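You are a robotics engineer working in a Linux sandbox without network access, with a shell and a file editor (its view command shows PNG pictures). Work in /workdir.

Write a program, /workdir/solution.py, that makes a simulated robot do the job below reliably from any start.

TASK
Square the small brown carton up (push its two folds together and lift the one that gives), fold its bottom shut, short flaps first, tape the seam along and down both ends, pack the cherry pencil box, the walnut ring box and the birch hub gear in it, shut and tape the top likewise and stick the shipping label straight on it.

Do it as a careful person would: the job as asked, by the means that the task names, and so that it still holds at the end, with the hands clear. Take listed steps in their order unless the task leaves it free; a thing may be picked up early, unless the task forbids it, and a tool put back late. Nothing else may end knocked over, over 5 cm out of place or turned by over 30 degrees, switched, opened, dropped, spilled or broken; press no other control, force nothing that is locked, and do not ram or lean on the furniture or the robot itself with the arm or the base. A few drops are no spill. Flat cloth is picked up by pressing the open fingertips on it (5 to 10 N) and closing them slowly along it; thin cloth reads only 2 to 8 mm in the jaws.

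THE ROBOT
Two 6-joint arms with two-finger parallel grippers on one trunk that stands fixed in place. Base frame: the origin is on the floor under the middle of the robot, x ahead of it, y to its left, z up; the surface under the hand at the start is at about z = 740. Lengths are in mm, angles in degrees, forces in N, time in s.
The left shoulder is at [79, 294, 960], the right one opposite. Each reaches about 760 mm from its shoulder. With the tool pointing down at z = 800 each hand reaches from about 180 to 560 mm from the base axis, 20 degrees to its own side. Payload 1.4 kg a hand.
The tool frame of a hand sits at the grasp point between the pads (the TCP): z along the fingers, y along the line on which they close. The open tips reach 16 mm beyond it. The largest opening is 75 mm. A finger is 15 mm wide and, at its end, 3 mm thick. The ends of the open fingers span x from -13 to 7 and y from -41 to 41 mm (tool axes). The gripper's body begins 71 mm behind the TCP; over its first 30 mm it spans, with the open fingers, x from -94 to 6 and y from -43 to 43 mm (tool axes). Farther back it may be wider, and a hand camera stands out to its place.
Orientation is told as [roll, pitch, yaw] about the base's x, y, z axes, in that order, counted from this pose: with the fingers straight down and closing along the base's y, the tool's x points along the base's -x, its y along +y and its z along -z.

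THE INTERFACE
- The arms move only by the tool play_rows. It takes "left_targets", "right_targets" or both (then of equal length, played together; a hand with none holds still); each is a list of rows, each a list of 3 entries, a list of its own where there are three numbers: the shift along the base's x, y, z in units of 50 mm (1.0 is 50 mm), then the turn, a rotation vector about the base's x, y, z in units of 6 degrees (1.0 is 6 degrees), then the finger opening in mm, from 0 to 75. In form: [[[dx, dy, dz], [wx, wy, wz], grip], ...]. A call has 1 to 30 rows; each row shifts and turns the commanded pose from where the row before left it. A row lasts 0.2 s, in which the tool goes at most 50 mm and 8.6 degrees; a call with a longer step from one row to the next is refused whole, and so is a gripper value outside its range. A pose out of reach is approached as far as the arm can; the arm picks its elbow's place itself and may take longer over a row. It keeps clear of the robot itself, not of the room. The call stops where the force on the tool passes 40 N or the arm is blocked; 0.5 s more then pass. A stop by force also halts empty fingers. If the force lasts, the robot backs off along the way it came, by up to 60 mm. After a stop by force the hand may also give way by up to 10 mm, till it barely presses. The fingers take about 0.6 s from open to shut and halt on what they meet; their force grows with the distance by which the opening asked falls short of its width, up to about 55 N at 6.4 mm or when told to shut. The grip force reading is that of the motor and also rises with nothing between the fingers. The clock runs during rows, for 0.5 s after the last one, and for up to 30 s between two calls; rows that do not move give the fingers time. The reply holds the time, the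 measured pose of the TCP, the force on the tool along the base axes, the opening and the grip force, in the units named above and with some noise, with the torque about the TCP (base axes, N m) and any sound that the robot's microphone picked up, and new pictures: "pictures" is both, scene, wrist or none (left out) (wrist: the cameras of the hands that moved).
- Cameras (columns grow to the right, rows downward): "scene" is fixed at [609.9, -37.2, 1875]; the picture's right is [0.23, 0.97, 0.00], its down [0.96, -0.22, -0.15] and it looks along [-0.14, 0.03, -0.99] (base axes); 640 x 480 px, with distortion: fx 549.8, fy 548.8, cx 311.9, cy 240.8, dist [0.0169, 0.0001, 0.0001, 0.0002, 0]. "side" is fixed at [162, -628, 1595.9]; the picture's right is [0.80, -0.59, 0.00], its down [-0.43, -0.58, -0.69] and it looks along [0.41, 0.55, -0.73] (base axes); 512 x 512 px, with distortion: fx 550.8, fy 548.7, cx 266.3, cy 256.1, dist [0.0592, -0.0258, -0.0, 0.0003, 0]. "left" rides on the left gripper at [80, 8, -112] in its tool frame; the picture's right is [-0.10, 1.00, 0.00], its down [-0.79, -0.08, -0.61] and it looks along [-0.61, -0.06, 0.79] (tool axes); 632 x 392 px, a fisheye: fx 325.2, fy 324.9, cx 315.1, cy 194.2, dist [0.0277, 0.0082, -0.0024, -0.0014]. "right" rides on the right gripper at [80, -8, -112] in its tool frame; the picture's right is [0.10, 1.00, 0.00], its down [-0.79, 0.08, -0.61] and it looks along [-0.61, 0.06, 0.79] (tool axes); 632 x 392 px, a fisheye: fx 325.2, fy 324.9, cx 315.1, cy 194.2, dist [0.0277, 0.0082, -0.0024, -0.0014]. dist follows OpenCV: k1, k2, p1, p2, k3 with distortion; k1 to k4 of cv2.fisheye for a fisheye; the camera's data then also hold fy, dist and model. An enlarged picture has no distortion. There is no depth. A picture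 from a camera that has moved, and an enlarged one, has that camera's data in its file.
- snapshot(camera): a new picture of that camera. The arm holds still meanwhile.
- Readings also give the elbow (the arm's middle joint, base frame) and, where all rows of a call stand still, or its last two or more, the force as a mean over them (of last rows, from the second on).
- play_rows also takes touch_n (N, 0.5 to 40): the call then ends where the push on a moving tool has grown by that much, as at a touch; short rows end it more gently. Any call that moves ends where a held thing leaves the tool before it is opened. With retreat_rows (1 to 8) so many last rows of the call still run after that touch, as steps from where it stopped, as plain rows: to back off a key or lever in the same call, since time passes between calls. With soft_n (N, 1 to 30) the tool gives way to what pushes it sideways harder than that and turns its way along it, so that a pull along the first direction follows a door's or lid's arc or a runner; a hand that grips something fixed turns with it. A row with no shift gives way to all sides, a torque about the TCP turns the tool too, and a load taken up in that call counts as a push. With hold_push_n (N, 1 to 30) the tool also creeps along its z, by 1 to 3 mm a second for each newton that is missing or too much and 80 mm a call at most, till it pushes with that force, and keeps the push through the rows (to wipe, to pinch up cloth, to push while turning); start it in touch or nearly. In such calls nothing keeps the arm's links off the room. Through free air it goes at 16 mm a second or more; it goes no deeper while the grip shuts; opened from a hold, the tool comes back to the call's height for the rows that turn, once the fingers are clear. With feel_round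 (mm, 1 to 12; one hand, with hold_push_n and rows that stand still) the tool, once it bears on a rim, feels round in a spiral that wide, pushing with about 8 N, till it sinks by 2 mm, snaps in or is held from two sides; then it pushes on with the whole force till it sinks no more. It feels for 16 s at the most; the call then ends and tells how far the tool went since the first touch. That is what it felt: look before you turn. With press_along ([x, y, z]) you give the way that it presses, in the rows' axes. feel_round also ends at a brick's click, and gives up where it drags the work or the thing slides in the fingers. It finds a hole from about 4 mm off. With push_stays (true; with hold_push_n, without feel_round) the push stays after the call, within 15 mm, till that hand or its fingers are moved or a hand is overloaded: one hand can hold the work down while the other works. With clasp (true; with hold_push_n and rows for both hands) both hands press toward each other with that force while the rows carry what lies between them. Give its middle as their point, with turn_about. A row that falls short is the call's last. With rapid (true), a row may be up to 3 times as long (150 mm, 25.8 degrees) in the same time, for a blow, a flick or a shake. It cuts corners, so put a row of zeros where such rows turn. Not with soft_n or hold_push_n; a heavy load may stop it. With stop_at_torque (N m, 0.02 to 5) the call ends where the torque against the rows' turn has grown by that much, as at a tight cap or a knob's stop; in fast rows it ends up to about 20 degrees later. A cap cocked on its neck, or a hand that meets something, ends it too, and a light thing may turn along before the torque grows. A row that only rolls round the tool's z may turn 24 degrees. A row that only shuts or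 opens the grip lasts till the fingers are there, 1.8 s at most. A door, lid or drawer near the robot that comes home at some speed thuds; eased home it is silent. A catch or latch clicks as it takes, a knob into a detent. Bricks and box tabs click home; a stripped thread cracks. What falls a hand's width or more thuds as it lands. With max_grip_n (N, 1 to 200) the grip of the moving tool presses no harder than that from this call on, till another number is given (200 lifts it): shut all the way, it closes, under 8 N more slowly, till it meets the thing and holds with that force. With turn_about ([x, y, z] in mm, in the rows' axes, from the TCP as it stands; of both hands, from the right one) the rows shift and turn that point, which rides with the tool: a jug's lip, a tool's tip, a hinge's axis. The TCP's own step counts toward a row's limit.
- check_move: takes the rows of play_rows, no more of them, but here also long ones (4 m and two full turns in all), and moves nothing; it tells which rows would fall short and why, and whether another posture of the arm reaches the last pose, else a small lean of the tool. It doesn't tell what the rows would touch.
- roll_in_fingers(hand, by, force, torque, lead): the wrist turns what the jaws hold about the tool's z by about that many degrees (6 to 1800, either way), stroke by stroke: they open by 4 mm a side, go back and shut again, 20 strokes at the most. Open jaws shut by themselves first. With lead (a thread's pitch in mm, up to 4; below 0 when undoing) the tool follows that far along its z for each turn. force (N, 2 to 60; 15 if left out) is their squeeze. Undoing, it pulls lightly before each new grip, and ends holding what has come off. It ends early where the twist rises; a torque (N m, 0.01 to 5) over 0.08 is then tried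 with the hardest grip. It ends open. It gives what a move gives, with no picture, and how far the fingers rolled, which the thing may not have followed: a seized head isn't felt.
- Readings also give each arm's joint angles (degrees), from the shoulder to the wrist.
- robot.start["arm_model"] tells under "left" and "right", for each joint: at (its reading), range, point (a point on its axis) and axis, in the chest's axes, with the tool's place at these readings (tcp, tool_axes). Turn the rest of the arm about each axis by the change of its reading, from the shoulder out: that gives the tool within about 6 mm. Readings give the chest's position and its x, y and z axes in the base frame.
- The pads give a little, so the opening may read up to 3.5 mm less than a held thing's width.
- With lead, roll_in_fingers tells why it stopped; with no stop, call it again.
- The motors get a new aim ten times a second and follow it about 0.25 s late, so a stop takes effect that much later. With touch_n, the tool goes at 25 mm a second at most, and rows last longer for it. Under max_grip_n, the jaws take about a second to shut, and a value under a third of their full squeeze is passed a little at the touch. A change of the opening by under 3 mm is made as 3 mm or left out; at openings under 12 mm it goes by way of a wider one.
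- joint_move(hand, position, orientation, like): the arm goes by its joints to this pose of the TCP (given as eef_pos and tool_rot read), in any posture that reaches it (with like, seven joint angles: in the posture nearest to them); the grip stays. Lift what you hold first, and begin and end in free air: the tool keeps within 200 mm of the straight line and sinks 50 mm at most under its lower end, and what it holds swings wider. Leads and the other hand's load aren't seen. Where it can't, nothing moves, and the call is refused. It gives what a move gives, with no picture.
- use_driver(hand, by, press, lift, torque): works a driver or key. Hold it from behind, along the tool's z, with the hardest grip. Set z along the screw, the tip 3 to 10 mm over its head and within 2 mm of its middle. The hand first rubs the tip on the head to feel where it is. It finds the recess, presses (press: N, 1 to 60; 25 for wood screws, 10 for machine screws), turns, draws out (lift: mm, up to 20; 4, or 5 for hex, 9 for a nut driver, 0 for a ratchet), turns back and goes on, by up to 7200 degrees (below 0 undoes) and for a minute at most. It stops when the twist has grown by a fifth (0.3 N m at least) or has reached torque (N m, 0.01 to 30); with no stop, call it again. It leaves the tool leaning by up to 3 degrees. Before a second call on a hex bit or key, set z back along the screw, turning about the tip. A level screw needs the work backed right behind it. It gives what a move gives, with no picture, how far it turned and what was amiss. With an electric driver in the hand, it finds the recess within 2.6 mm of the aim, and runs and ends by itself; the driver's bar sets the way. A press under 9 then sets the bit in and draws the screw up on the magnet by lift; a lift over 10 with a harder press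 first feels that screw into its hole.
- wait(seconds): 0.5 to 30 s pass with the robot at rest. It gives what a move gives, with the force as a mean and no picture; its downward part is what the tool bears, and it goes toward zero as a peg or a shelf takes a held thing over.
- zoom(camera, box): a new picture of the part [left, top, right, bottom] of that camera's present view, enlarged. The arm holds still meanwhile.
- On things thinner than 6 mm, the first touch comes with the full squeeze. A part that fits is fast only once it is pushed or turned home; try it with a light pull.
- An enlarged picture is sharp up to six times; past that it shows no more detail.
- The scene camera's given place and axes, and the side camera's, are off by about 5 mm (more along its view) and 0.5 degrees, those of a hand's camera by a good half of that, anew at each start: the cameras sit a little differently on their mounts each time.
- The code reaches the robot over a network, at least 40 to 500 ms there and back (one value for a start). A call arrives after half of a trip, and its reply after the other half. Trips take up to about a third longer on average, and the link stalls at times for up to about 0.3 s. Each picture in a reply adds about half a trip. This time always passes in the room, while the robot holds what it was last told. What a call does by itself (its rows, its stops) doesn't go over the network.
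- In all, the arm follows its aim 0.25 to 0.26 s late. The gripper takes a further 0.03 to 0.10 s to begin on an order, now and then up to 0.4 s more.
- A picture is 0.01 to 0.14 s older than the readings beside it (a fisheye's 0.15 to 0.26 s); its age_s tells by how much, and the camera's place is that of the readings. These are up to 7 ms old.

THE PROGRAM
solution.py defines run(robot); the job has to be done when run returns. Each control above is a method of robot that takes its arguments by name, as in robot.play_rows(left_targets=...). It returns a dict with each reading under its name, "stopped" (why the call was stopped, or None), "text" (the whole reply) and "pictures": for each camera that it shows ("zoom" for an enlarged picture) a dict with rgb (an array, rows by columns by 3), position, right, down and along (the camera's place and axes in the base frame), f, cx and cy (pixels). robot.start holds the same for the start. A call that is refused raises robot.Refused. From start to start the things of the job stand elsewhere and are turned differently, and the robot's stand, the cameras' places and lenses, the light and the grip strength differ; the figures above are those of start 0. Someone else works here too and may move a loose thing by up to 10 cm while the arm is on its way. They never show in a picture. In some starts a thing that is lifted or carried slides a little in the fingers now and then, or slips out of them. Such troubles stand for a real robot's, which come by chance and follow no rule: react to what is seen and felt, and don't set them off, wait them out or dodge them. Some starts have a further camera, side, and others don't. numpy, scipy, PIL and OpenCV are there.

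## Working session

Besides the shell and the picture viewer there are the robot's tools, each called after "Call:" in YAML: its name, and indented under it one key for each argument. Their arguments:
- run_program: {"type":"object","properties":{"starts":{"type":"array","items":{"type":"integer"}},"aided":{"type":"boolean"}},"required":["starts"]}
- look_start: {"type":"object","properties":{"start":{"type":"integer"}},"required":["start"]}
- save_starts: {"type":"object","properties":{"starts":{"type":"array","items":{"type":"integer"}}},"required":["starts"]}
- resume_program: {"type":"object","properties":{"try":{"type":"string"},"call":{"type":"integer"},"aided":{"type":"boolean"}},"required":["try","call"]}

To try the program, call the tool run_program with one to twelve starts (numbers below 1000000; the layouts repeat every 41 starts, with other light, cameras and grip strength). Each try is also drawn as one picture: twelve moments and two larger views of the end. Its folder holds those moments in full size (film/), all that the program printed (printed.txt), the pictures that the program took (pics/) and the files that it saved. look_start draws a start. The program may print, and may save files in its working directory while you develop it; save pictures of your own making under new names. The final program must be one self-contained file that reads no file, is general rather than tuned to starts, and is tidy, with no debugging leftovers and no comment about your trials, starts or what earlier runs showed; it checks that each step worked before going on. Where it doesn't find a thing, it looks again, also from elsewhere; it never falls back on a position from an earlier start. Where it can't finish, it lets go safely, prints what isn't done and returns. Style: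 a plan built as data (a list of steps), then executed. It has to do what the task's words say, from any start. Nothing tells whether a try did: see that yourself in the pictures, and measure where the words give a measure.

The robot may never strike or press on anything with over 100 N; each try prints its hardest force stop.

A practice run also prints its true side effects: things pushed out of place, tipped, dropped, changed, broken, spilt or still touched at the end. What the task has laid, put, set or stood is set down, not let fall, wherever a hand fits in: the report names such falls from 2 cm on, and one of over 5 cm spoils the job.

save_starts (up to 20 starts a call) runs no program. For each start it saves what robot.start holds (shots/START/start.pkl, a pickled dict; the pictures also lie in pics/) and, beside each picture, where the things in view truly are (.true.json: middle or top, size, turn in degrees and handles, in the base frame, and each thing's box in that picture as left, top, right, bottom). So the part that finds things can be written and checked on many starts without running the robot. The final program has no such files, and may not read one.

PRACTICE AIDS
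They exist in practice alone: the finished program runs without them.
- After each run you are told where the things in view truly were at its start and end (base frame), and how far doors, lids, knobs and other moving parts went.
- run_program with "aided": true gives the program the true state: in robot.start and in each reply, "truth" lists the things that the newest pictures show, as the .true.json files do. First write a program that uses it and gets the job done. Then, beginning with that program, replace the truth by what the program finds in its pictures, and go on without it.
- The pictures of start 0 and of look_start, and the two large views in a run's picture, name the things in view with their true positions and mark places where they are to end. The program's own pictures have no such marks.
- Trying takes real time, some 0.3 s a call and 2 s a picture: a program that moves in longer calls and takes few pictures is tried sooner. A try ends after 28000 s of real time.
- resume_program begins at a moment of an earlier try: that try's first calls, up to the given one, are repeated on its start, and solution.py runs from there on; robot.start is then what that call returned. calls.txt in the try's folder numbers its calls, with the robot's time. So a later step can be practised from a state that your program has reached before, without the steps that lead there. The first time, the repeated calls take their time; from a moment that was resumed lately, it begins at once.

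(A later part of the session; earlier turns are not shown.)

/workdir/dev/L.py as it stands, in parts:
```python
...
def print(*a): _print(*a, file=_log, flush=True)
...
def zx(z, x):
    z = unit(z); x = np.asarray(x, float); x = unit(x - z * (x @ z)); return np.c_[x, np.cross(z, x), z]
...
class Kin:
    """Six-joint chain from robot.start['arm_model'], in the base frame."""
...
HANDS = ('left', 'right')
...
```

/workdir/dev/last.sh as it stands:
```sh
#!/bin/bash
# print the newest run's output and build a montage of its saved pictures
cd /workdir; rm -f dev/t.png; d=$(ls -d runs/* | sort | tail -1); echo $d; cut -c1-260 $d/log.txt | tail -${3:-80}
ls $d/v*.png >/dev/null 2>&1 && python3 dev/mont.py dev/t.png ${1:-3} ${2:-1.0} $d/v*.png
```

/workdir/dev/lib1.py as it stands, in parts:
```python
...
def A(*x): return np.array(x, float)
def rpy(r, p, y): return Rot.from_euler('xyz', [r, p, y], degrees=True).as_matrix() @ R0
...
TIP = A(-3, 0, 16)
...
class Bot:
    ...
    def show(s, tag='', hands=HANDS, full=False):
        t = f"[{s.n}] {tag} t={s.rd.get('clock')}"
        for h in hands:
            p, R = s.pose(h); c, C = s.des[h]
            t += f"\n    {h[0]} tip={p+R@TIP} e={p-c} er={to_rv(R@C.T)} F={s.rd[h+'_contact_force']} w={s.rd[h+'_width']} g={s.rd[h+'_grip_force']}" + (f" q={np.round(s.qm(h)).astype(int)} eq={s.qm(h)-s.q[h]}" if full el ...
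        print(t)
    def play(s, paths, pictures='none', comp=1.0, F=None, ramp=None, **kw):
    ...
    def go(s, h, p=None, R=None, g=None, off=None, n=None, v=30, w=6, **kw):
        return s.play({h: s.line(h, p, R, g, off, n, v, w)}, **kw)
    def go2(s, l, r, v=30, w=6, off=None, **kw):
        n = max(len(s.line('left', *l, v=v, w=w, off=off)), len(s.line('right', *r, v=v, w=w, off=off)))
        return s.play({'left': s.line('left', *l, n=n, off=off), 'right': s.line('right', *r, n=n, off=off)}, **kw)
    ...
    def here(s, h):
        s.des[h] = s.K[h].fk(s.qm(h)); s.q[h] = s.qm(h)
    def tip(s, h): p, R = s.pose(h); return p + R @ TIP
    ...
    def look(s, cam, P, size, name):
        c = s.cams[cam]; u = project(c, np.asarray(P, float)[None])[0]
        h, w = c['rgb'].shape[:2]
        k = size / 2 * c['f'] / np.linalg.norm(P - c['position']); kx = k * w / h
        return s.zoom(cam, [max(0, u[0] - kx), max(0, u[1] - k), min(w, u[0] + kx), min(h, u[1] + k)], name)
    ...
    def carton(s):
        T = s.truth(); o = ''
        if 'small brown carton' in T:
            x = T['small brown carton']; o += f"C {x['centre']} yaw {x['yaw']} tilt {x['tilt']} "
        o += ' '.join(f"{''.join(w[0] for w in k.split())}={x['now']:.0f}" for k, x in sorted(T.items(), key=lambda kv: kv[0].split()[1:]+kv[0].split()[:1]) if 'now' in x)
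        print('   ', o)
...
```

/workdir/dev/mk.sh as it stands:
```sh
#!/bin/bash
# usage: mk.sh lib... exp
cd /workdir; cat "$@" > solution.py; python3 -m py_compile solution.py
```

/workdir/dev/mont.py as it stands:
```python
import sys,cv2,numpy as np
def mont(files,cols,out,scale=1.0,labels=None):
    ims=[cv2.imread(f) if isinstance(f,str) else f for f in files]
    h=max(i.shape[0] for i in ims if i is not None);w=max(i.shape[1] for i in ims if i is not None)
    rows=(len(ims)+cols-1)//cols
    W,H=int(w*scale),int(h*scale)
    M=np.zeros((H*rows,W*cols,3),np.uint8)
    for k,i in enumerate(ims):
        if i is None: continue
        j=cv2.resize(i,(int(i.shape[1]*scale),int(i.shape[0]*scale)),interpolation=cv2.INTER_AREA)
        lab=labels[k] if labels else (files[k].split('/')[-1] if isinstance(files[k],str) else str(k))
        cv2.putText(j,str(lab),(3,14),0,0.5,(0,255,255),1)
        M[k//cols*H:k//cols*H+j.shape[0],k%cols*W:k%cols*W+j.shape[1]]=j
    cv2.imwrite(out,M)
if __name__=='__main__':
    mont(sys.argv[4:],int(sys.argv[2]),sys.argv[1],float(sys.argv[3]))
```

View /workdir/dev/t.png

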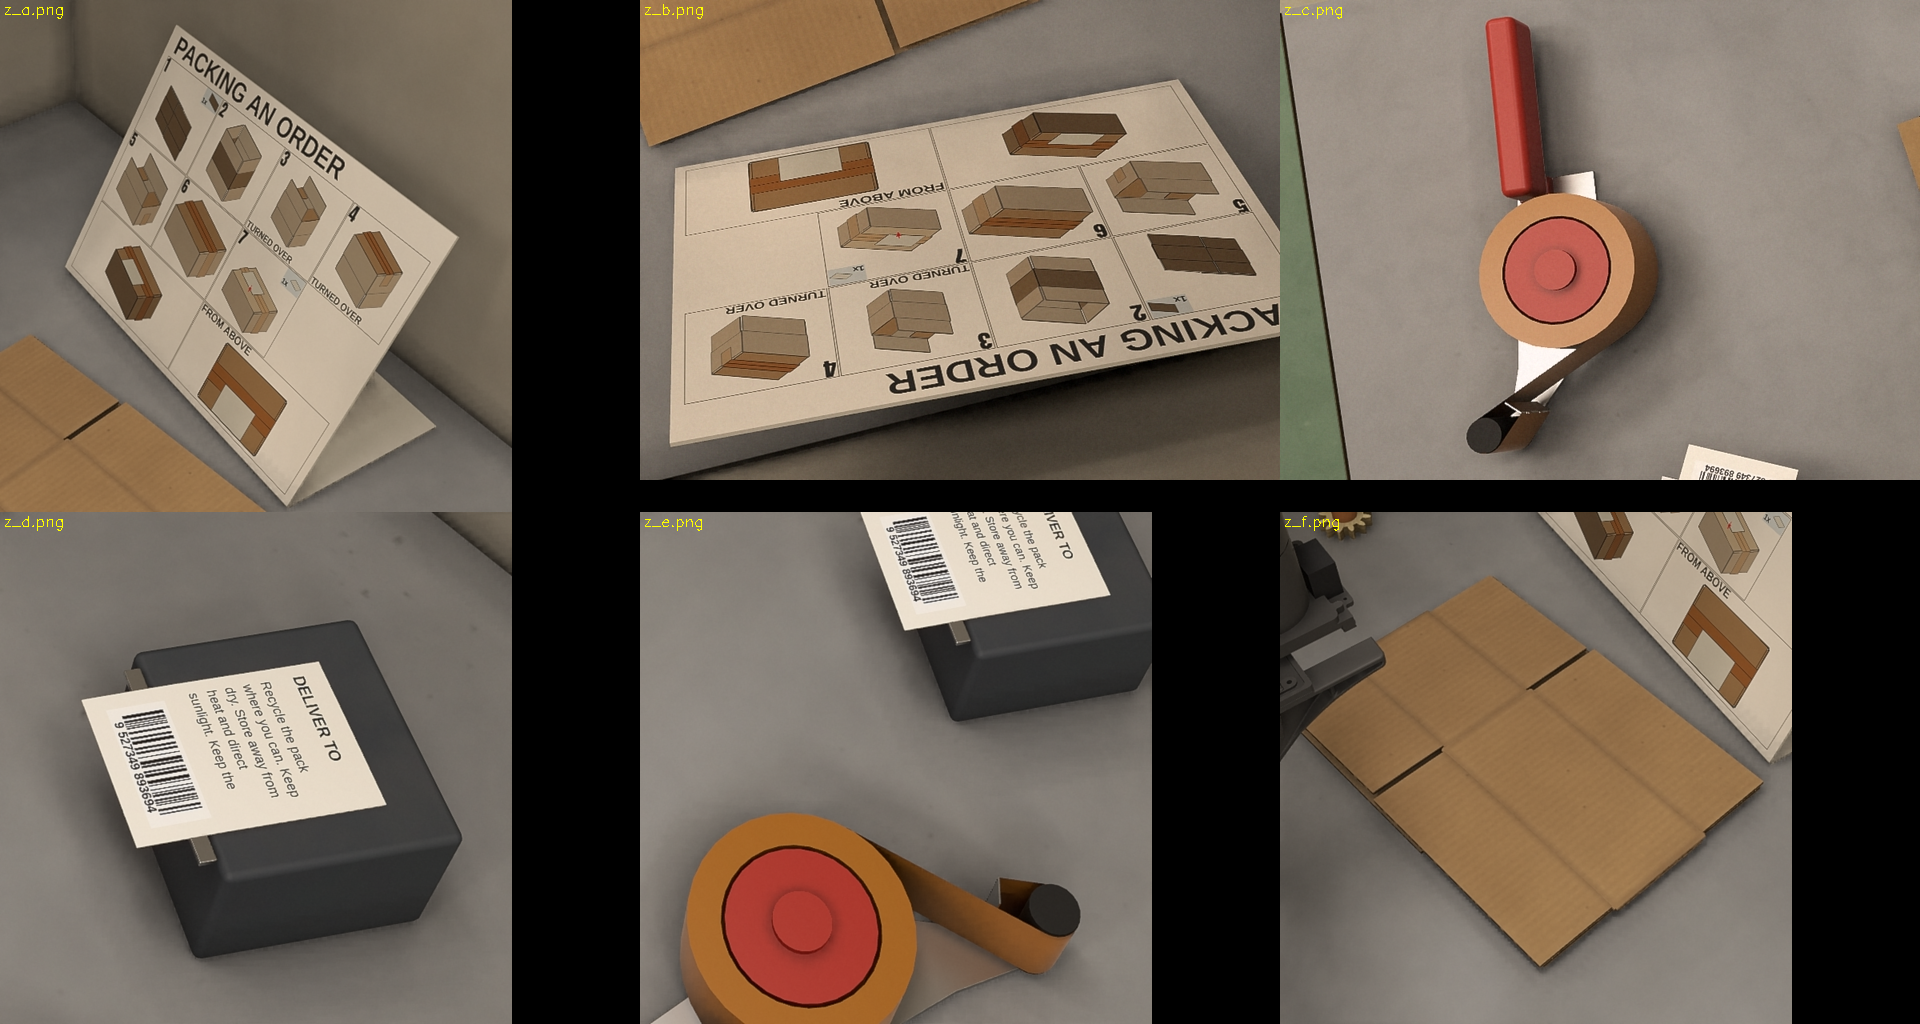

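```bash
cd /workdir && cat runs/012_start22/log.txt | cut -c1-200; cat > dev/e.py <<'EOF'
def run(robot):
    b = Bot(robot, ('008_start22', 1)); C = A(445,52,740); U = A(0,-1,0); V = A(1,0,0); Z = A(0,0,1); O=0*Z
    def P(u,v,z): return C + u*U + v*V + z*Z
    def see(n): b.look('scene', P(50,0,60), 450, n); b.carton()
    def gap(): return np.linalg.norm(b.tip('left')-b.tip('right'))
    b.go2((P(-122,0,15),rpy(-22,0,0)), (P(280,0,15),rpy(-3,0,0)), off=TIP)
    b.go2((P(-122,0,-5),), (P(280,0,-8),), off=TIP, v=8); b.show('table')
    b.here('left'); zr=b.tip('right')[2]-740
    b.go2((None,), (P(252,0,zr+4),), off=TIP, v=8, F={'left':-24*Z+10*U}); b.show('touch')
    for f in (14,22,28,33):
        b.go('right', P(250,0,zr+4), off=TIP, n=4, F={'right': -f*U}); b.show(f'F {f}')
        g0=gap()
        b.go('right', P(248,0,zr+24), off=TIP, n=4); b.show(f'lift {gap()-g0}'); see('in')
        if gap()<g0-15: break
EOF
dev/mk.sh dev/lib1.py dev/e.py
```

```text
[3] table t=6.7
    l tip=[446.2 173.2 736.8] e=[ 1.1 -0.9  1.8] er=[ 0.1 -0.4  0.2] F=[0.4, 0.3, 1.6] w=0.0 g=41.2
    r tip=[ 446.  -221.6  737.7] e=[1.  1.4 5.7] er=[ 0.  -0.2  0.3] F=[1.6, -1.6, 7.3] w=0.0 g=39.9
[4] touch t=8.4
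    l tip=[446.5 171.9 732.8] e=[ 0.2 -1.4 -4.1] er=[ 0.1 -0.1 -0.1] F=[-0.2, 7.2, 19.2] w=0.0 g=40.8
    r tip=[ 448.1 -192.   740.7] e=[ 3.  -3.7  1.1] er=[-1.  -0.6  0.3] F=[-1.0, -2.9, -0.9] w=0.0 g=40.1
[5] F 12 t=10.0
    l tip=[446.5 172.  732.7] e=[ 0.2 -1.3 -4.2] er=[ 0.2 -0.1  0. ] F=[0.3, 6.7, 20.3] w=0.0 g=40.9
    r tip=[ 449.8 -187.4  741.6] e=[4.6 0.7 1.9] er=[-0.4 -1.   0.4] F=[-0.6, -12.1, -1.3] w=0.0 g=40.4
[6] lift 0.41205522568355946 t=11.5
    l tip=[446.5 172.  732.7] e=[ 0.2 -1.3 -4.2] er=[ 0.1 -0.1  0. ] F=[-0.6, 5.7, 20.7] w=0.0 g=41.2
    r tip=[ 449.1 -187.3  754.4] e=[ 3.8  0.8 -3.3] er=[-0.4 -1.1  0.4] F=[1.8, -10.6, -2.3] w=0.0 g=40.0
    C [446.0, 67.0, 745.0] yaw -90.0 tilt 2 bbf=0 fbf=0 lbf=0 rbf=-0 ftf=0 ltf=0 rtf=-0 bw=178 lw=2 rw=2
[8] F 18 t=13.4
    l tip=[446.5 172.1 732.7] e=[ 0.2 -1.2 -4.2] er=[ 0.2 -0.1 -0.1] F=[-0.4, 7.3, 19.4] w=0.0 g=39.6
    r tip=[ 448.6 -185.2  741.7] e=[3.4 2.8 2. ] er=[-0.1 -0.8  0.5] F=[0.2, -19.3, 2.3] w=0.0 g=39.7
[9] lift 0.3561603271870126 t=15.0
    l tip=[446.5 172.1 732.7] e=[ 0.2 -1.2 -4.2] er=[ 0.2 -0.1 -0.1] F=[0.0, 7.0, 20.4] w=0.0 g=40.8
    r tip=[ 449.  -185.   754.5] e=[ 3.8  3.  -3.2] er=[-0.1 -1.1  0.5] F=[-0.3, -16.1, -3.1] w=0.0 g=40.3
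    C [446.0, 67.0, 745.0] yaw -90.0 tilt 2 bbf=0 fbf=0 lbf=0 rbf=-0 ftf=0 ltf=0 rtf=-0 bw=178 lw=2 rw=2
[11] F 24 t=17.0
    l tip=[445.5 175.  733.1] e=[-0.7  1.5 -3.7] er=[ 0.8  0.  -0.2] F=[-1.3, 7.4, 18.9] w=0.0 g=40.1
    r tip=[ 449.8 -179.9  742.7] e=[4.5 7.8 2.9] er=[ 1.1 -1.3  0.6] F=[1.0, -21.7, 1.6] w=0.0 g=40.0
[12] lift 0.5070663269053739 t=18.6
    l tip=[445.4 175.6 732.9] e=[-0.8  2.1 -3.9] er=[ 0.9  0.1 -0.3] F=[0.6, 6.9, 20.0] w=0.0 g=40.1
    r tip=[ 451.2 -179.   757.8] e=[ 5.9  8.6 -0.1] er=[ 1.4 -1.5  0.6] F=[0.8, -22.3, -2.3] w=0.0 g=39.6
    C [448.0, 71.0, 746.0] yaw -90.0 tilt 2 bbf=0 fbf=0 lbf=0 rbf=-0 btf=0 ltf=0 rtf=-0 bw=178 lw=2 rw=2
[14] F 30 t=20.6
    l tip=[444.8 181.5 732.9] e=[-1.3  7.7 -3.8] er=[ 2.2  0.2 -0.4] F=[0.5, 8.7, 22.4] w=0.0 g=40.7
    r tip=[ 452.4 -170.6  747.9] e=[ 7.  16.5  7.8] er=[ 3.4 -1.7  0.8] F=[1.3, -26.1, 3.0] w=0.0 g=39.8
[15] lift 0.7029073033751843 t=22.1
    l tip=[444.8 182.1 732.8] e=[-1.3  8.2 -3.9] er=[ 2.4  0.2 -0.4] F=[1.1, 9.1, 21.8] w=0.0 g=40.3
    r tip=[ 453.3 -169.9  761.3] e=[ 7.8 17.1  3.1] er=[ 3.8 -2.1  0.8] F=[0.7, -25.6, -1.5] w=0.0 g=39.4
    C [449.0, 78.0, 747.0] yaw -90.0 tilt 3 bbf=0 fbf=0 lbf=0 rbf=-0 btf=0 ltf=0 rtf=-0 bw=178 lw=2 rw=2
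```

Call:
resume_program:
  try: "008_start22"
  call: 1
  aided: true

```text
start 22: the program ran to its end; ended at 24 s after 15 calls; force stops 0; side effects: order carton is still touched; order carton back is still touched; picture: runs/014_start22/film.png
truly, at the start (base frame, mm): small brown carton middle [445.0, 52.0, 742.0], turned -90.0 degrees; cherry pencil box middle [417.0, 385.0, 757.0], turned -13.0 degrees; small brown carton inside top [400.0, 52.0, 818.0], turned -90.0 degrees; walnut ring box middle [461.0, 268.0, 760.0], turned 17.0 degrees; birch hub gear middle [591.0, 228.0, 754.0], turned -50.0 degrees; shipping label middle [590.0, -333.0, 815.0], turned -90.0 degrees; small brown carton back bottom flap middle [356.0, -98.0, 751.0], turned to 0.0 degrees (shut 90.0, open 0.0); small brown carton right bottom flap middle [360.0, -133.0, 744.0], turned to -0.0 degrees (shut 90.0, open 0.0); small brown carton front bottom flap middle [356.0, 52.0, 742.0], turned to 0.0 degrees (shut 90.0, open 0.0); small brown carton back wall middle [445.0, -98.0, 751.0], turned to 178.0 degrees (shut 90.0, open 0.0); small brown carton left bottom flap middle [360.0, 87.0, 748.0], turned to 0.0 degrees (shut 90.0, open 0.0); small brown carton right wall middle [445.0, -133.0, 744.0], turned to 2.0 degrees (shut 90.0, open 0.0); small brown carton left wall middle [445.0, 87.0, 748.0], turned to 2.0 degrees (shut 90.0, open 0.0); small brown carton back top flap middle [534.0, -98.0, 751.0], turned to 0.0 degrees (shut 90.0, open 0.0); small brown carton right top flap middle [530.0, -133.0, 744.0], turned to -0.0 degrees (shut 90.0, open 0.0); small brown carton front top flap middle [534.0, 52.0, 742.0], turned to 0.0 degrees (shut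 90.0, open 0.0)
truly, at the end (base frame, mm): small brown carton middle [447.0, 79.0, 745.0], turned -89.0 degrees; cherry pencil box middle [417.0, 385.0, 757.0], turned -13.0 degrees; small brown carton inside top [402.0, 80.0, 822.0], turned -89.0 degrees; walnut ring box middle [461.0, 268.0, 760.0], turned 17.0 degrees; birch hub gear middle [591.0, 228.0, 754.0], turned -50.0 degrees; shipping label middle [590.0, -333.0, 815.0], turned -90.0 degrees; small brown carton right wall middle [451.0, -106.0, 758.0], turned to 5.2 degrees (shut 90.0, open 0.0); small brown carton left wall middle [446.0, 115.0, 755.0], turned to 5.2 degrees (shut 90.0, open 0.0); small brown carton back wall middle [450.0, -70.0, 767.0], turned to 174.8 degrees (shut 90.0, open 0.0); small brown carton left bottom flap middle [361.0, 113.0, 755.0], turned to 0.0 degrees (shut 90.0, open 0.0); small brown carton right top flap middle [536.0, -103.0, 758.0], turned to -0.0 degrees (shut 90.0, open 0.0); small brown carton right bottom flap middle [366.0, -107.0, 758.0], turned to -0.0 degrees (shut 90.0, open 0.0); small brown carton left top flap middle [531.0, 117.0, 755.0], turned to 0.0 degrees (shut 90.0, open 0.0); small brown carton back top flap middle [539.0, -68.0, 767.0], turned to 0.0 degrees (shut 90.0, open 0.0); small brown carton front bottom flap middle [358.0, 77.0, 745.0], turned to 0.0 degrees (shut 90.0, open 0.0); small brown carton back bottom flap middle [361.0, -72.0, 767.0], turned to 0.0 degrees (shut 90.0, open 0.0)
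truly, parts that move: small brown carton back bottom flap turns from 90 (shut) to 0 (open) degrees: 0 at the start, 0 to 0 on the way, 0 at the end; small brown carton right bottom flap turns from 90 (shut) to 0 (open) degrees: -0 at the start, -0 to -0 on the way, -0 at the end; small brown carton front bottom flap turns from 90 (shut) to 0 (open) degrees: 0 at the start, 0 to 0 on the way, 0 at the end; small brown carton back wall turns from 90 (shut) to 0 (open) degrees: 178 at the start, 172 to 178 on the way, 174.8 at the end; small brown carton left bottom flap turns from 90 (shut) to 0 (open) degrees: 0 at the start, 0 to 0 on the way, 0 at the end; small brown carton right wall turns from 90 (shut) to 0 (open) degrees: 2 at the start, 2 to 8 on the way, 5.2 at the end; small brown carton left wall turns from 90 (shut) to 0 (open) degrees: 2 at the start, 2 to 8 on the way, 5.2 at the end; small brown carton back top flap turns from 90 (shut) to 0 (open) degrees: 0 at the start, 0 to 0 on the way, 0 at the end
```

```bash
cd /workdir && dev/last.sh 2 1.0
```

```text
runs/014_start22
[3] table t=7.3
    l tip=[446.2 173.5 736.5] e=[ 1.1 -0.5  1.5] er=[ 0.  -0.3  0.3] F=[0.4, 0.4, 1.7] w=0.0 g=41.2
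    r tip=[ 445.1 -226.2  739.5] e=[0.2 1.8 7.5] er=[-0.1  0.4  0.4] F=[2.2, -0.1, 8.3] w=0.0 g=39.9
[4] touch t=8.9
    l tip=[445.7 170.8 731.5] e=[-0.2 -2.4 -5.3] er=[-0.   0.  -0.1] F=[2.1, 8.8, 24.0] w=0.0 g=41.1
    r tip=[ 450.5 -200.6  748.1] e=[ 5.2 -0.5  4.5] er=[-0.4 -1.   0.5] F=[-3.6, -2.3, 0.8] w=0.0 g=39.5
[5] F 14 t=10.5
    l tip=[445.7 170.9 731.4] e=[-0.2 -2.3 -5.4] er=[ 0.1  0.  -0.1] F=[1.2, 9.8, 24.7] w=0.0 g=40.4
    r tip=[ 449.9 -187.9  748.2] e=[4.6 9.7 4.6] er=[ 1.3 -1.2  0.5] F=[-4.4, -13.8, 1.0] w=0.0 g=40.0
[6] lift 0.2394694426623687 t=12.0
    l tip=[445.7 170.9 731.4] e=[-0.2 -2.3 -5.4] er=[ 0.1  0.  -0.1] F=[0.9, 9.3, 25.8] w=0.0 g=41.1
    r tip=[ 450.3 -187.4  760.2] e=[ 5.   8.2 -3.4] er=[ 1.4 -1.2  0.5] F=[0.7, -12.4, -1.8] w=0.0 g=39.5
    C [446.0, 67.0, 745.0] yaw -90.0 tilt 2 bbf=0 fbf=0 lbf=0 rbf=-0 btf=0 ltf=0 rtf=-0 bw=178 lw=2 rw=2
[8] F 22 t=14.1
    l tip=[444.  173.3 731.4] e=[-1.8 -0.1 -5.3] er=[ 0.6  0.3 -0.2] F=[0.3, 12.2, 25.9] w=0.0 g=39.6
    r tip=[ 451.  -182.8  749.3] e=[ 5.6 14.5  5.7] er=[ 2.6 -1.5  0.7] F=[-0.3, -19.6, 3.2] w=0.0 g=39.6
[9] lift -0.635650383593088 t=15.7
    l tip=[443.7 174.  731.4] e=[-2.1  0.6 -5.3] er=[ 0.8  0.4 -0.2] F=[2.2, 10.3, 26.2] w=0.0 g=40.3
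    r tip=[ 452.6 -180.4  763. ] e=[ 7.1 14.8 -0.6] er=[ 2.9 -1.9  0.8] F=[1.5, -19.2, -2.6] w=0.0 g=40.4
    C [447.0, 70.0, 742.0] yaw -90.0 tilt 0 bbf=0 fbf=0 lbf=0 rbf=-0 btf=0 ltf=0 rtf=-0 bw=173 lw=7 rw=7
[11] F 28 t=17.7
    l tip=[440.5 179.9 731.1] e=[-5.1  6.1 -5.4] er=[ 2.3  1.  -0.3] F=[-0.4, 12.9, 26.2] w=0.0 g=39.9
    r tip=[ 455.  -173.3  752.3] e=[ 9.4 23.3  8.7] er=[ 4.8 -2.2  1. ] F=[1.7, -22.9, 3.3] w=0.0 g=40.0
[12] lift -0.42964342990865134 t=19.3
    l tip=[440.5 179.9 731.1] e=[-5.1  6.1 -5.4] er=[ 2.3  1.  -0.3] F=[0.3, 11.1, 27.1] w=0.0 g=40.0
    r tip=[ 455.9 -171.9  764.8] e=[10.2 22.7  1.1] er=[ 4.9 -2.5  1.1] F=[0.6, -24.4, -0.9] w=0.0 g=39.6
    C [447.0, 77.0, 742.0] yaw -89.0 tilt 0 bbf=0 fbf=0 lbf=0 rbf=-0 btf=0 ltf=0 rtf=-0 bw=172 lw=8 rw=8
[14] F 33 t=21.2
    l tip=[439.6 182.6 731.1] e=[-6.   8.6 -5.3] er=[ 3.   1.2 -0.3] F=[-0.4, 12.4, 27.1] w=0.0 g=40.6
    r tip=[ 457.  -168.6  755.4] e=[11.3 27.7 11.7] er=[ 5.8 -2.6  1.4] F=[0.8, -27.7, 3.7] w=0.0 g=39.6
STOPPED stopped in row 4 (right hand): the arm was blocked (hand on something outside); the commanded pose is now the measured one
[15] lift 12.129425269778835 t=23.3
    l tip=[440.7 185.8 736.8] e=[-4.9 11.8  0.4] er=[ 2.9  1.1 -0.1] F=[0.2, 4.0, 5.2] w=0.0 g=40.9
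    r tip=[ 457.5 -177.1  768. ] e=[0. 0. 0.] er=[0. 0. 0.] F=[1.2, -0.9, 0.0] w=0.0 g=39.8
    C [447.0, 79.0, 745.0] yaw -89.0 tilt 2 bbf=0 fbf=0 lbf=0 rbf=-0 btf=0 ltf=0 rtf=-0 bw=175 lw=5 rw=5
```

```bash
cd /workdir
cat > dev/e.py <<'EOF'
def run(robot):
    b = Bot(robot, ('014_start22', 9)); C = A(447,70,740); U = A(0,-1,0); V = A(1,0,0); Z = A(0,0,1); O=0*Z
    def P(u,v,z): return C + u*U + v*V + z*Z
    def see(n): b.look('scene', P(50,0,60), 450, n); b.carton()
    def arc(t): t=np.radians(t); return P(110+150*np.cos(t)+6,0,3+150*np.sin(t)-2)
    R=b.des['right'][1]
    for ts,fs in (((8,10,13,16,20,25),(22,22,21,20,17,14)), ((30,35,40,45,50,55,60),(12,10,9,8,7,6,5)), ((65,70,75,80),(4,4,3,3))):
        b.play({'right':[(arc(t)-R@TIP,R,0,-f*U) for t,f in zip(ts,fs)]}); b.show(f'arc {ts[-1]}'); see('arc')
    b.go('right', arc(80)+30*U, off=TIP, n=4, F={'right':O}); b.show('rel'); see('rel')
    b.look('side', P(50,0,60), 450, 's'); b.carton()
EOF
dev/mk.sh dev/lib1.py dev/e.py
```

```text
(no output)
```

Call:
resume_program:
  try: "014_start22"
  call: 9
  aided: true

```text
start 22: the program ran to its end; ended at 25 s after 9 calls; force stops 0; side effects: order carton back is still touched; order carton left is still touched; picture: runs/015_start22/film.png
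truly, at the start (base frame, mm): small brown carton middle [445.0, 52.0, 742.0], turned -90.0 degrees; cherry pencil box middle [417.0, 385.0, 757.0], turned -13.0 degrees; small brown carton inside top [400.0, 52.0, 818.0], turned -90.0 degrees; walnut ring box middle [461.0, 268.0, 760.0], turned 17.0 degrees; birch hub gear middle [591.0, 228.0, 754.0], turned -50.0 degrees; shipping label middle [590.0, -333.0, 815.0], turned -90.0 degrees; small brown carton back bottom flap middle [356.0, -98.0, 751.0], turned to 0.0 degrees (shut 90.0, open 0.0); small brown carton right bottom flap middle [360.0, -133.0, 744.0], turned to -0.0 degrees (shut 90.0, open 0.0); small brown carton front bottom flap middle [356.0, 52.0, 742.0], turned to 0.0 degrees (shut 90.0, open 0.0); small brown carton back wall middle [445.0, -98.0, 751.0], turned to 178.0 degrees (shut 90.0, open 0.0); small brown carton left bottom flap middle [360.0, 87.0, 748.0], turned to 0.0 degrees (shut 90.0, open 0.0); small brown carton right wall middle [445.0, -133.0, 744.0], turned to 2.0 degrees (shut 90.0, open 0.0); small brown carton left wall middle [445.0, 87.0, 748.0], turned to 2.0 degrees (shut 90.0, open 0.0); small brown carton back top flap middle [534.0, -98.0, 751.0], turned to 0.0 degrees (shut 90.0, open 0.0); small brown carton right top flap middle [530.0, -133.0, 744.0], turned to -0.0 degrees (shut 90.0, open 0.0); small brown carton front top flap middle [534.0, 52.0, 742.0], turned to 0.0 degrees (shut 90.0, open 0.0)
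truly, at the end (base frame, mm): small brown carton middle [445.0, 68.0, 743.0], turned -91.0 degrees; cherry pencil box middle [417.0, 385.0, 757.0], turned -13.0 degrees; small brown carton inside top [402.0, 69.0, 821.0], turned -91.0 degrees; walnut ring box middle [461.0, 268.0, 760.0], turned 17.0 degrees; birch hub gear middle [591.0, 228.0, 754.0], turned -50.0 degrees; shipping label middle [590.0, -333.0, 815.0], turned -90.0 degrees; small brown carton left wall middle [448.0, 148.0, 814.0], turned to 65.4 degrees (shut 90.0, open 0.0); small brown carton right wall middle [443.0, -75.0, 813.0], turned to 65.4 degrees (shut 90.0, open 0.0); small brown carton left bottom flap middle [363.0, 150.0, 815.0], turned to 0.0 degrees (shut 90.0, open 0.0); small brown carton back wall middle [445.0, 6.0, 884.0], turned to 114.6 degrees (shut 90.0, open 0.0); small brown carton left top flap middle [533.0, 147.0, 813.0], turned to 0.0 degrees (shut 90.0, open 0.0); small brown carton right bottom flap middle [358.0, -73.0, 814.0], turned to -0.0 degrees (shut 90.0, open 0.0); small brown carton right top flap middle [528.0, -77.0, 812.0], turned to -0.0 degrees (shut 90.0, open 0.0); small brown carton back bottom flap middle [357.0, 8.0, 885.0], turned to 0.0 degrees (shut 90.0, open 0.0); small brown carton back top flap middle [534.0, 4.0, 883.0], turned to 0.0 degrees (shut 90.0, open 0.0); small brown carton front bottom flap middle [356.0, 70.0, 745.0], turned to 0.2 degrees (shut 90.0, open 0.0)
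truly, parts that move: small brown carton back bottom flap turns from 90 (shut) to 0 (open) degrees: 0 at the start, 0 to 0 on the way, 0 at the end; small brown carton right bottom flap turns from 90 (shut) to 0 (open) degrees: -0 at the start, -0 to -0 on the way, -0 at the end; small brown carton front bottom flap turns from 90 (shut) to 0 (open) degrees: 0 at the start, 0 to 0.2 on the way, 0.2 at the end; small brown carton back wall turns from 90 (shut) to 0 (open) degrees: 178 at the start, 96.2 to 178 on the way, 114.6 at the end; small brown carton left bottom flap turns from 90 (shut) to 0 (open) degrees: 0 at the start, 0 to 0 on the way, 0 at the end; small brown carton right wall turns from 90 (shut) to 0 (open) degrees: 2 at the start, 2 to 83.8 on the way, 65.4 at the end; small brown carton left wall turns from 90 (shut) to 0 (open) degrees: 2 at the start, 2 to 83.8 on the way, 65.4 at the end; small brown carton back top flap turns from 90 (shut) to 0 (open) degrees: 0 at the start, 0 to 0 on the way, 0 at the end
```

```bash
cd /workdir && dev/last.sh 3 0.8
```

```text
runs/015_start22
[10] arc 25 t=17.9
    l tip=[443.8 173.7 731.5] e=[-2.   0.3 -5.2] er=[ 0.7  0.4 -0.2] F=[0.5, 10.3, 25.2] w=0.0 g=40.8
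    r tip=[ 456.2 -169.5  809.8] e=[ 8.6 11.6  5.3] er=[ 2.7 -2.1  0.6] F=[-0.1, -12.5, 0.1] w=0.0 g=39.9
    C [449.0, 70.0, 742.0] yaw -90.0 tilt 0 bbf=0 fbf=0 lbf=0 rbf=-0 btf=0 ltf=0 rtf=-0 bw=154 lw=26 rw=26
[12] arc 60 t=20.5
    l tip=[443.7 173.6 731.5] e=[-2.1  0.2 -5.2] er=[ 0.7  0.4 -0.2] F=[1.1, 9.9, 26.4] w=0.0 g=41.0
    r tip=[ 451.3 -107.9  877.3] e=[ 3.7 12.2  6.3] er=[ 3.1 -2.1  0.9] F=[-6.5, -6.6, 0.4] w=0.0 g=40.0
    C [449.0, 68.0, 743.0] yaw -89.0 tilt 0 bbf=0 fbf=0 lbf=0 rbf=-0 btf=0 ltf=0 rtf=-0 bw=117 lw=63 rw=63
   IK short right 3 [29.  57.6 36.3 87.  92.6 29.1]
[14] arc 80 t=22.5
    l tip=[443.7 173.6 731.5] e=[-2.1  0.2 -5.2] er=[ 0.7  0.4 -0.2] F=[1.6, 10.6, 25.8] w=0.0 g=40.6
    r tip=[452.3 -57.9 893.9] e=[ 4.9 13.2  5.1] er=[ 3.1 -1.6  0.6] F=[-3.6, -3.4, 0.5] w=0.0 g=40.7
    C [450.0, 68.0, 743.0] yaw -89.0 tilt 1 bbf=0 fbf=0 lbf=0 rbf=-0 btf=0 ltf=0 rtf=-0 bw=96 lw=84 rw=84
[16] rel t=24.6
    l tip=[443.7 173.5 731.5] e=[-2.1  0.1 -5.2] er=[ 0.7  0.4 -0.2] F=[1.3, 10.8, 27.2] w=0.0 g=41.0
    r tip=[ 443.6 -105.5  884. ] e=[-3.  -3.4 -4.7] er=[-0.1  1.3 -0.4] F=[7.8, 3.2, 0.3] w=0.0 g=40.0
    C [445.0, 68.0, 743.0] yaw -91.0 tilt 1 bbf=0 fbf=0 lbf=0 rbf=-0 btf=0 ltf=0 rtf=-0 bw=115 lw=65 rw=65
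    C [445.0, 68.0, 743.0] yaw -91.0 tilt 1 bbf=0 fbf=0 lbf=0 rbf=-0 btf=0 ltf=0 rtf=-0 bw=115 lw=65 rw=65
```

View /workdir/dev/t.png

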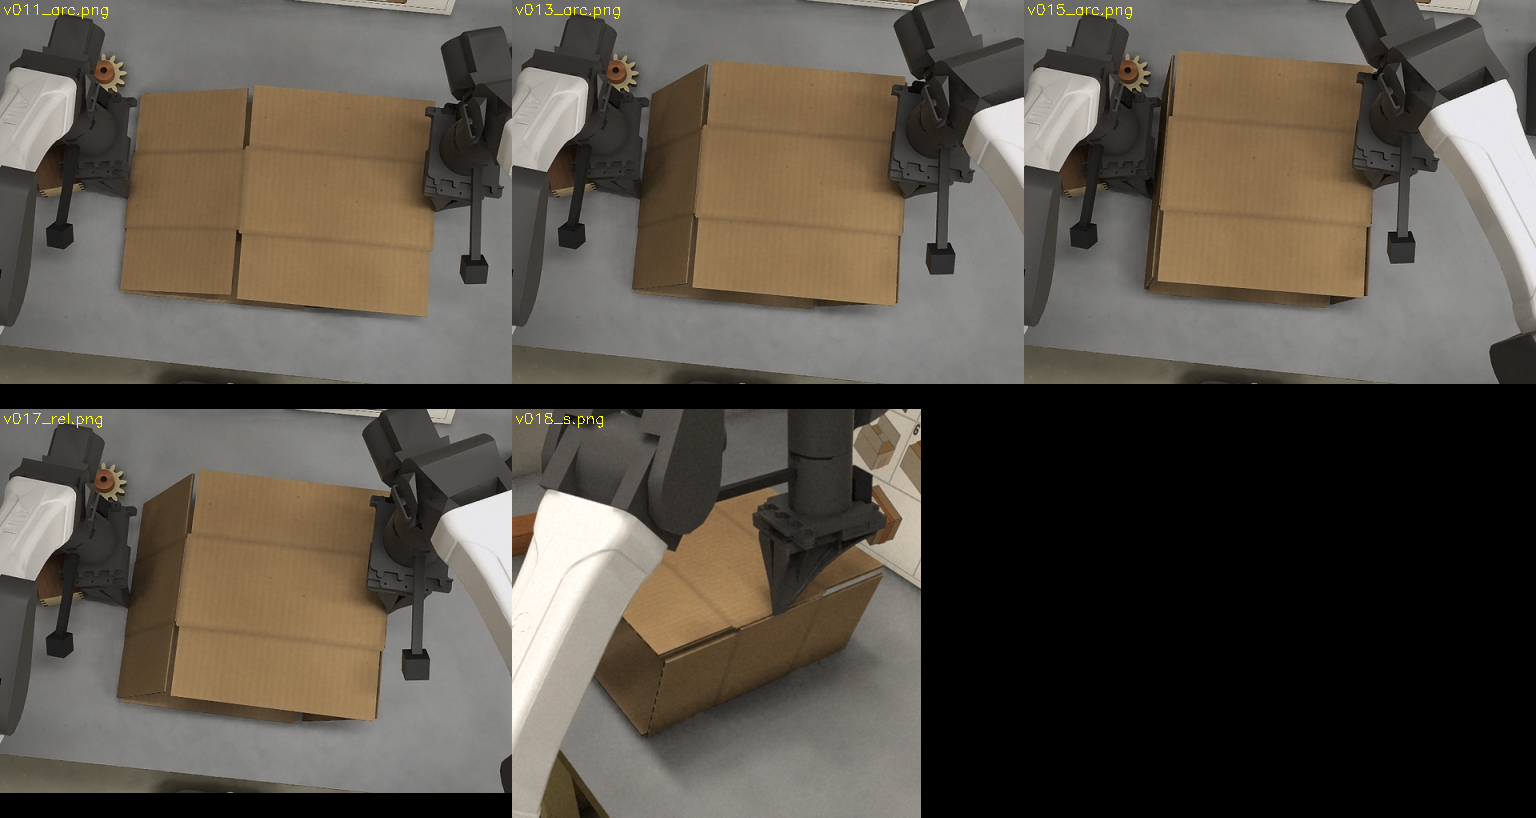

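```bash
cd /workdir && cat > dev/e.py <<'EOF'
def run(robot):
    b = Bot(robot, ('015_start22', 16)); C = A(447,69,740); U = A(0,-1,0); V = A(1,0,0); Z = A(0,0,1); O=0*Z
    def P(u,v,z): return C + u*U + v*V + z*Z
    def see(n): b.look('scene', P(50,0,60), 450, n); b.carton()
    def arc(t): t=np.radians(t); return P(110+150*np.cos(t)+4,0,3+150*np.sin(t)-12)
    R=rpy(20,0,0)
    b.go('right', arc(55), R, off=TIP, n=5); see('55')
    b.go('right', arc(55)+60*U, R, off=TIP, n=8); b.show('free'); see('free')
    b.r.wait(seconds=10); b.n+=1; see('free10')
    b.go('left', P(-108,0,-6), rpy(-42,0,0), off=TIP, n=6, F={'left':-10*Z+3*U}); b.show('lean')
    b.play({'right':[(arc(t)-R@TIP,R,0,-3*U) for t in range(45,101,5)]}); b.show(f'arc'); see('arc')
    b.play({'right':[(arc(t)-R@TIP,R,0,-3*U) for t in range(100,116,5)]}); b.show(f'arc'); see('arc')
    b.go('right', arc(70)+30*U, R, off=TIP, n=10, F={'right':O}); b.show('free'); see('free')
EOF
dev/mk.sh dev/lib1.py dev/e.py
```

```text
(no output)
```

Call:
resume_program:
  try: "015_start22"
  call: 16
  aided: true

```text
start 22: the program ran to its end; ended at 52 s after 13 calls; force stops 0; side effects: order carton left is still touched; ring box is still touched; picture: runs/016_start22/film.png
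truly, at the start (base frame, mm): small brown carton middle [445.0, 52.0, 742.0], turned -90.0 degrees; cherry pencil box middle [417.0, 385.0, 757.0], turned -13.0 degrees; small brown carton inside top [400.0, 52.0, 818.0], turned -90.0 degrees; walnut ring box middle [461.0, 268.0, 760.0], turned 17.0 degrees; birch hub gear middle [591.0, 228.0, 754.0], turned -50.0 degrees; shipping label middle [590.0, -333.0, 815.0], turned -90.0 degrees; small brown carton back bottom flap middle [356.0, -98.0, 751.0], turned to 0.0 degrees (shut 90.0, open 0.0); small brown carton right bottom flap middle [360.0, -133.0, 744.0], turned to -0.0 degrees (shut 90.0, open 0.0); small brown carton front bottom flap middle [356.0, 52.0, 742.0], turned to 0.0 degrees (shut 90.0, open 0.0); small brown carton back wall middle [445.0, -98.0, 751.0], turned to 178.0 degrees (shut 90.0, open 0.0); small brown carton left bottom flap middle [360.0, 87.0, 748.0], turned to 0.0 degrees (shut 90.0, open 0.0); small brown carton right wall middle [445.0, -133.0, 744.0], turned to 2.0 degrees (shut 90.0, open 0.0); small brown carton left wall middle [445.0, 87.0, 748.0], turned to 2.0 degrees (shut 90.0, open 0.0); small brown carton back top flap middle [534.0, -98.0, 751.0], turned to 0.0 degrees (shut 90.0, open 0.0); small brown carton right top flap middle [530.0, -133.0, 744.0], turned to -0.0 degrees (shut 90.0, open 0.0); small brown carton front top flap middle [534.0, 52.0, 742.0], turned to 0.0 degrees (shut 90.0, open 0.0)
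truly, at the end (base frame, mm): small brown carton middle [447.0, 62.0, 744.0], turned -92.0 degrees; cherry pencil box middle [417.0, 385.0, 757.0], turned -13.0 degrees; small brown carton inside top [402.0, 62.0, 821.0], turned -92.0 degrees; walnut ring box middle [462.0, 267.0, 760.0], turned 17.0 degrees; birch hub gear middle [591.0, 228.0, 754.0], turned -50.0 degrees; shipping label middle [590.0, -333.0, 815.0], turned -90.0 degrees; small brown carton left wall middle [448.0, 106.0, 784.0], turned to 27.9 degrees (shut 90.0, open 0.0); small brown carton back wall middle [443.0, -72.0, 815.0], turned to 152.1 degrees (shut 90.0, open 0.0); small brown carton right wall middle [442.0, -116.0, 776.0], turned to 27.9 degrees (shut 90.0, open 0.0); small brown carton left bottom flap middle [363.0, 108.0, 784.0], turned to 0.0 degrees (shut 90.0, open 0.0); small brown carton left top flap middle [533.0, 104.0, 784.0], turned to 0.0 degrees (shut 90.0, open 0.0); small brown carton back top flap middle [532.0, -74.0, 815.0], turned to 0.0 degrees (shut 90.0, open 0.0); small brown carton back bottom flap middle [355.0, -69.0, 815.0], turned to 0.0 degrees (shut 90.0, open 0.0); small brown carton right top flap middle [527.0, -118.0, 776.0], turned to -0.0 degrees (shut 90.0, open 0.0); small brown carton right bottom flap middle [357.0, -113.0, 776.0], turned to -0.0 degrees (shut 90.0, open 0.0); small brown carton front bottom flap middle [358.0, 65.0, 744.0], turned to 0.2 degrees (shut 90.0, open 0.0)
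truly, parts that move: small brown carton back bottom flap turns from 90 (shut) to 0 (open) degrees: 0 at the start, 0 to 0 on the way, 0 at the end; small brown carton right bottom flap turns from 90 (shut) to 0 (open) degrees: -0 at the start, -0 to -0 on the way, -0 at the end; small brown carton front bottom flap turns from 90 (shut) to 0 (open) degrees: 0 at the start, 0 to 0.2 on the way, 0.2 at the end; small brown carton back wall turns from 90 (shut) to 0 (open) degrees: 178 at the start, 96.2 to 178 on the way, 152.1 at the end; small brown carton left bottom flap turns from 90 (shut) to 0 (open) degrees: 0 at the start, 0 to 0 on the way, 0 at the end; small brown carton right wall turns from 90 (shut) to 0 (open) degrees: 2 at the start, 2 to 83.8 on the way, 27.9 at the end; small brown carton left wall turns from 90 (shut) to 0 (open) degrees: 2 at the start, 2 to 83.8 on the way, 27.9 at the end; small brown carton back top flap turns from 90 (shut) to 0 (open) degrees: 0 at the start, 0 to 0 on the way, 0 at the end
```

```bash
cd /workdir && dev/last.sh 3 0.7
```

```text
runs/016_start22
    C [446.0, 69.0, 742.0] yaw -91.0 tilt 0 bbf=0 fbf=0 lbf=0 rbf=-0 btf=0 ltf=0 rtf=-0 bw=133 lw=47 rw=47
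[19] free t=29.2
    l tip=[443.7 173.5 731.5] e=[-2.1  0.1 -5.2] er=[ 0.6  0.4 -0.1] F=[1.7, 11.4, 26.4] w=0.0 g=40.8
    r tip=[ 448.  -192.4  851.4] e=[ 1.1 -1.4 -2.4] er=[ 0.1  0.5 -0.4] F=[6.6, 0.4, -0.4] w=0.0 g=39.9
    C [446.0, 68.0, 742.0] yaw -91.0 tilt 0 fbf=0 lbf=0 rbf=-0 btf=0 ftf=0 ltf=0 rtf=-0 bw=151 lw=29 rw=29
    C [446.0, 68.0, 742.0] yaw -91.0 tilt 0 fbf=0 lbf=0 rbf=-0 btf=0 ftf=0 ltf=0 rtf=-0 bw=151 lw=29 rw=29
[23] lean t=42.7
    l tip=[444.6 174.9 736. ] e=[-2.1 -2.5  2.4] er=[1.7 1.5 0.2] F=[-4.5, -0.5, 13.8] w=0.0 g=40.5
    r tip=[ 447.  -193.   852.1] e=[ 0.1 -2.  -1.8] er=[ 0.2  0.5 -0.3] F=[4.9, -0.4, -0.5] w=0.0 g=40.5
[24] arc t=46.0
    l tip=[444.6 174.1 736.9] e=[-2.1 -3.1  3.1] er=[0.9 1.5 0.1] F=[-3.3, -0.5, 13.3] w=0.0 g=40.5
    r tip=[447.5  -0.9 886.4] e=[ 0.3 17.1  7.2] er=[ 3.3 -1.2  1.3] F=[-6.6, -4.0, -2.1] w=0.0 g=40.5
    C [447.0, 62.0, 744.0] yaw -92.0 tilt 1 bbf=0 fbf=0 lbf=0 rbf=-0 btf=0 ftf=0 ltf=0 bw=152 lw=28 rw=28
[26] arc t=48.0
    l tip=[444.7 174.1 736.9] e=[-2.  -3.1  3.1] er=[0.9 1.4 0.1] F=[-3.7, 0.0, 13.7] w=0.0 g=41.4
    r tip=[447.2  35.5 874.3] e=[ 0.1 16.2  6.9] er=[ 3.3 -1.   1.2] F=[-8.2, -4.7, -2.1] w=0.0 g=40.6
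    C [447.0, 62.0, 744.0] yaw -92.0 tilt 1 bbf=0 fbf=0 lbf=0 rbf=-0 btf=0 ftf=0 ltf=0 bw=152 lw=28 rw=28
[28] free t=51.1
    l tip=[444.8 173.9 737. ] e=[-1.9 -3.2  3.2] er=[0.7 1.4 0.1] F=[-3.4, -0.9, 12.6] w=0.0 g=40.6
    r tip=[ 449.1 -125.6  868.5] e=[ 2.2  0.7 -3.5] er=[ 0.3  0.5 -0.8] F=[6.8, 1.8, -0.9] w=0.0 g=39.9
    C [447.0, 62.0, 744.0] yaw -92.0 tilt 1 bbf=0 fbf=0 lbf=0 rbf=-0 btf=0 ltf=0 rtf=-0 bw=152 lw=28 rw=28
```

View /workdir/dev/t.png

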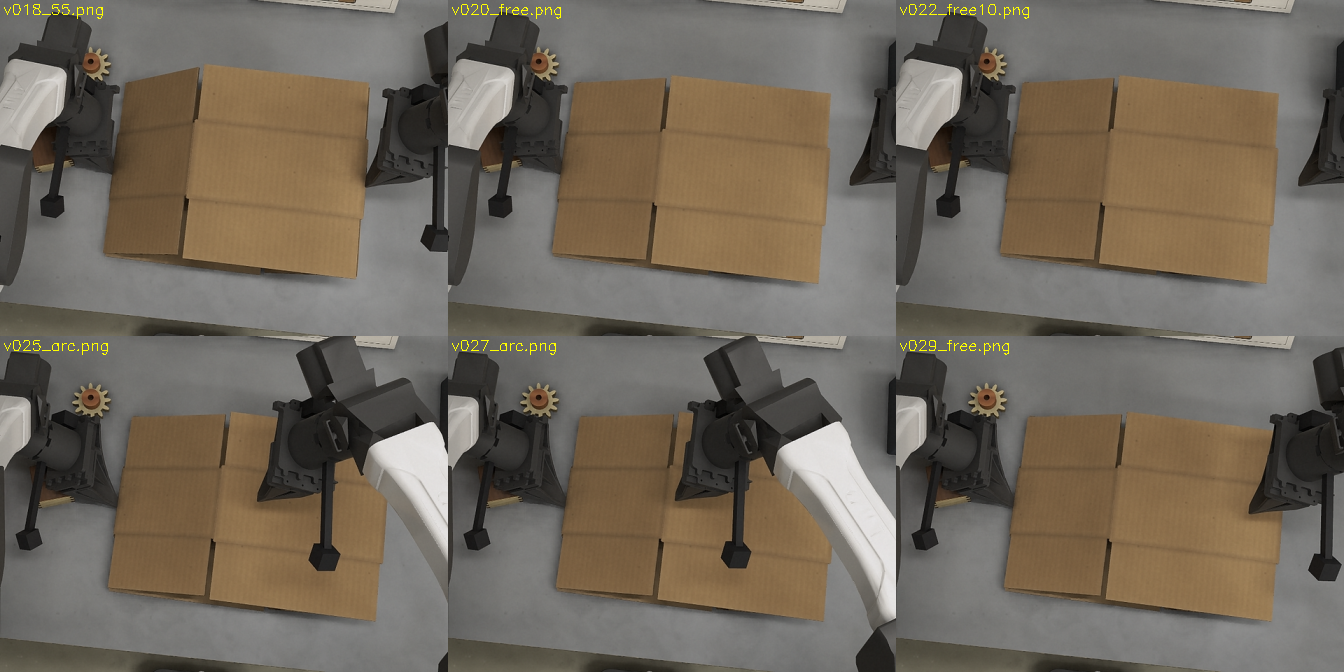

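```bash
cd /workdir
cat > dev/q.py <<'EOF'
import sys; sys.path.insert(0,'/workdir/dev')
from L import *
import builtins; print=builtins.print
st=pickle.load(open('/workdir/runs/008_start22/states.pkl','rb'))[0]
K={h:Kin(st['model'][h],st['chest']) for h in HANDS}
Q0={'left':A(0,20,90,70,90,0),'right':A(0,20,90,70,90,0)}
def ik(h,p,R,off=TIP,q=None):
    q,e=K[h].ik(np.asarray(p,float)-R@off,R,Q0[h] if q is None else q,it=100,margin=1); return np.round(q).astype(int),round(e)
EOF
python3 - <<'EOF'
import sys; sys.path.insert(0,'/workdir/dev')
from q import *
s,c=np.sin(np.radians(40)),np.cos(np.radians(40))
for sg in (1,-1):
    R=zx((s,0,-c),(0,sg,0)); print(sg,ik('left',(333,45,740),R))
EOF
```

```text
1 (array([ 62,  38, 126,  -6, 125, -35]), 0)
-1 (array([ 54,  31, 146, -23, 121, 117]), 68)
```

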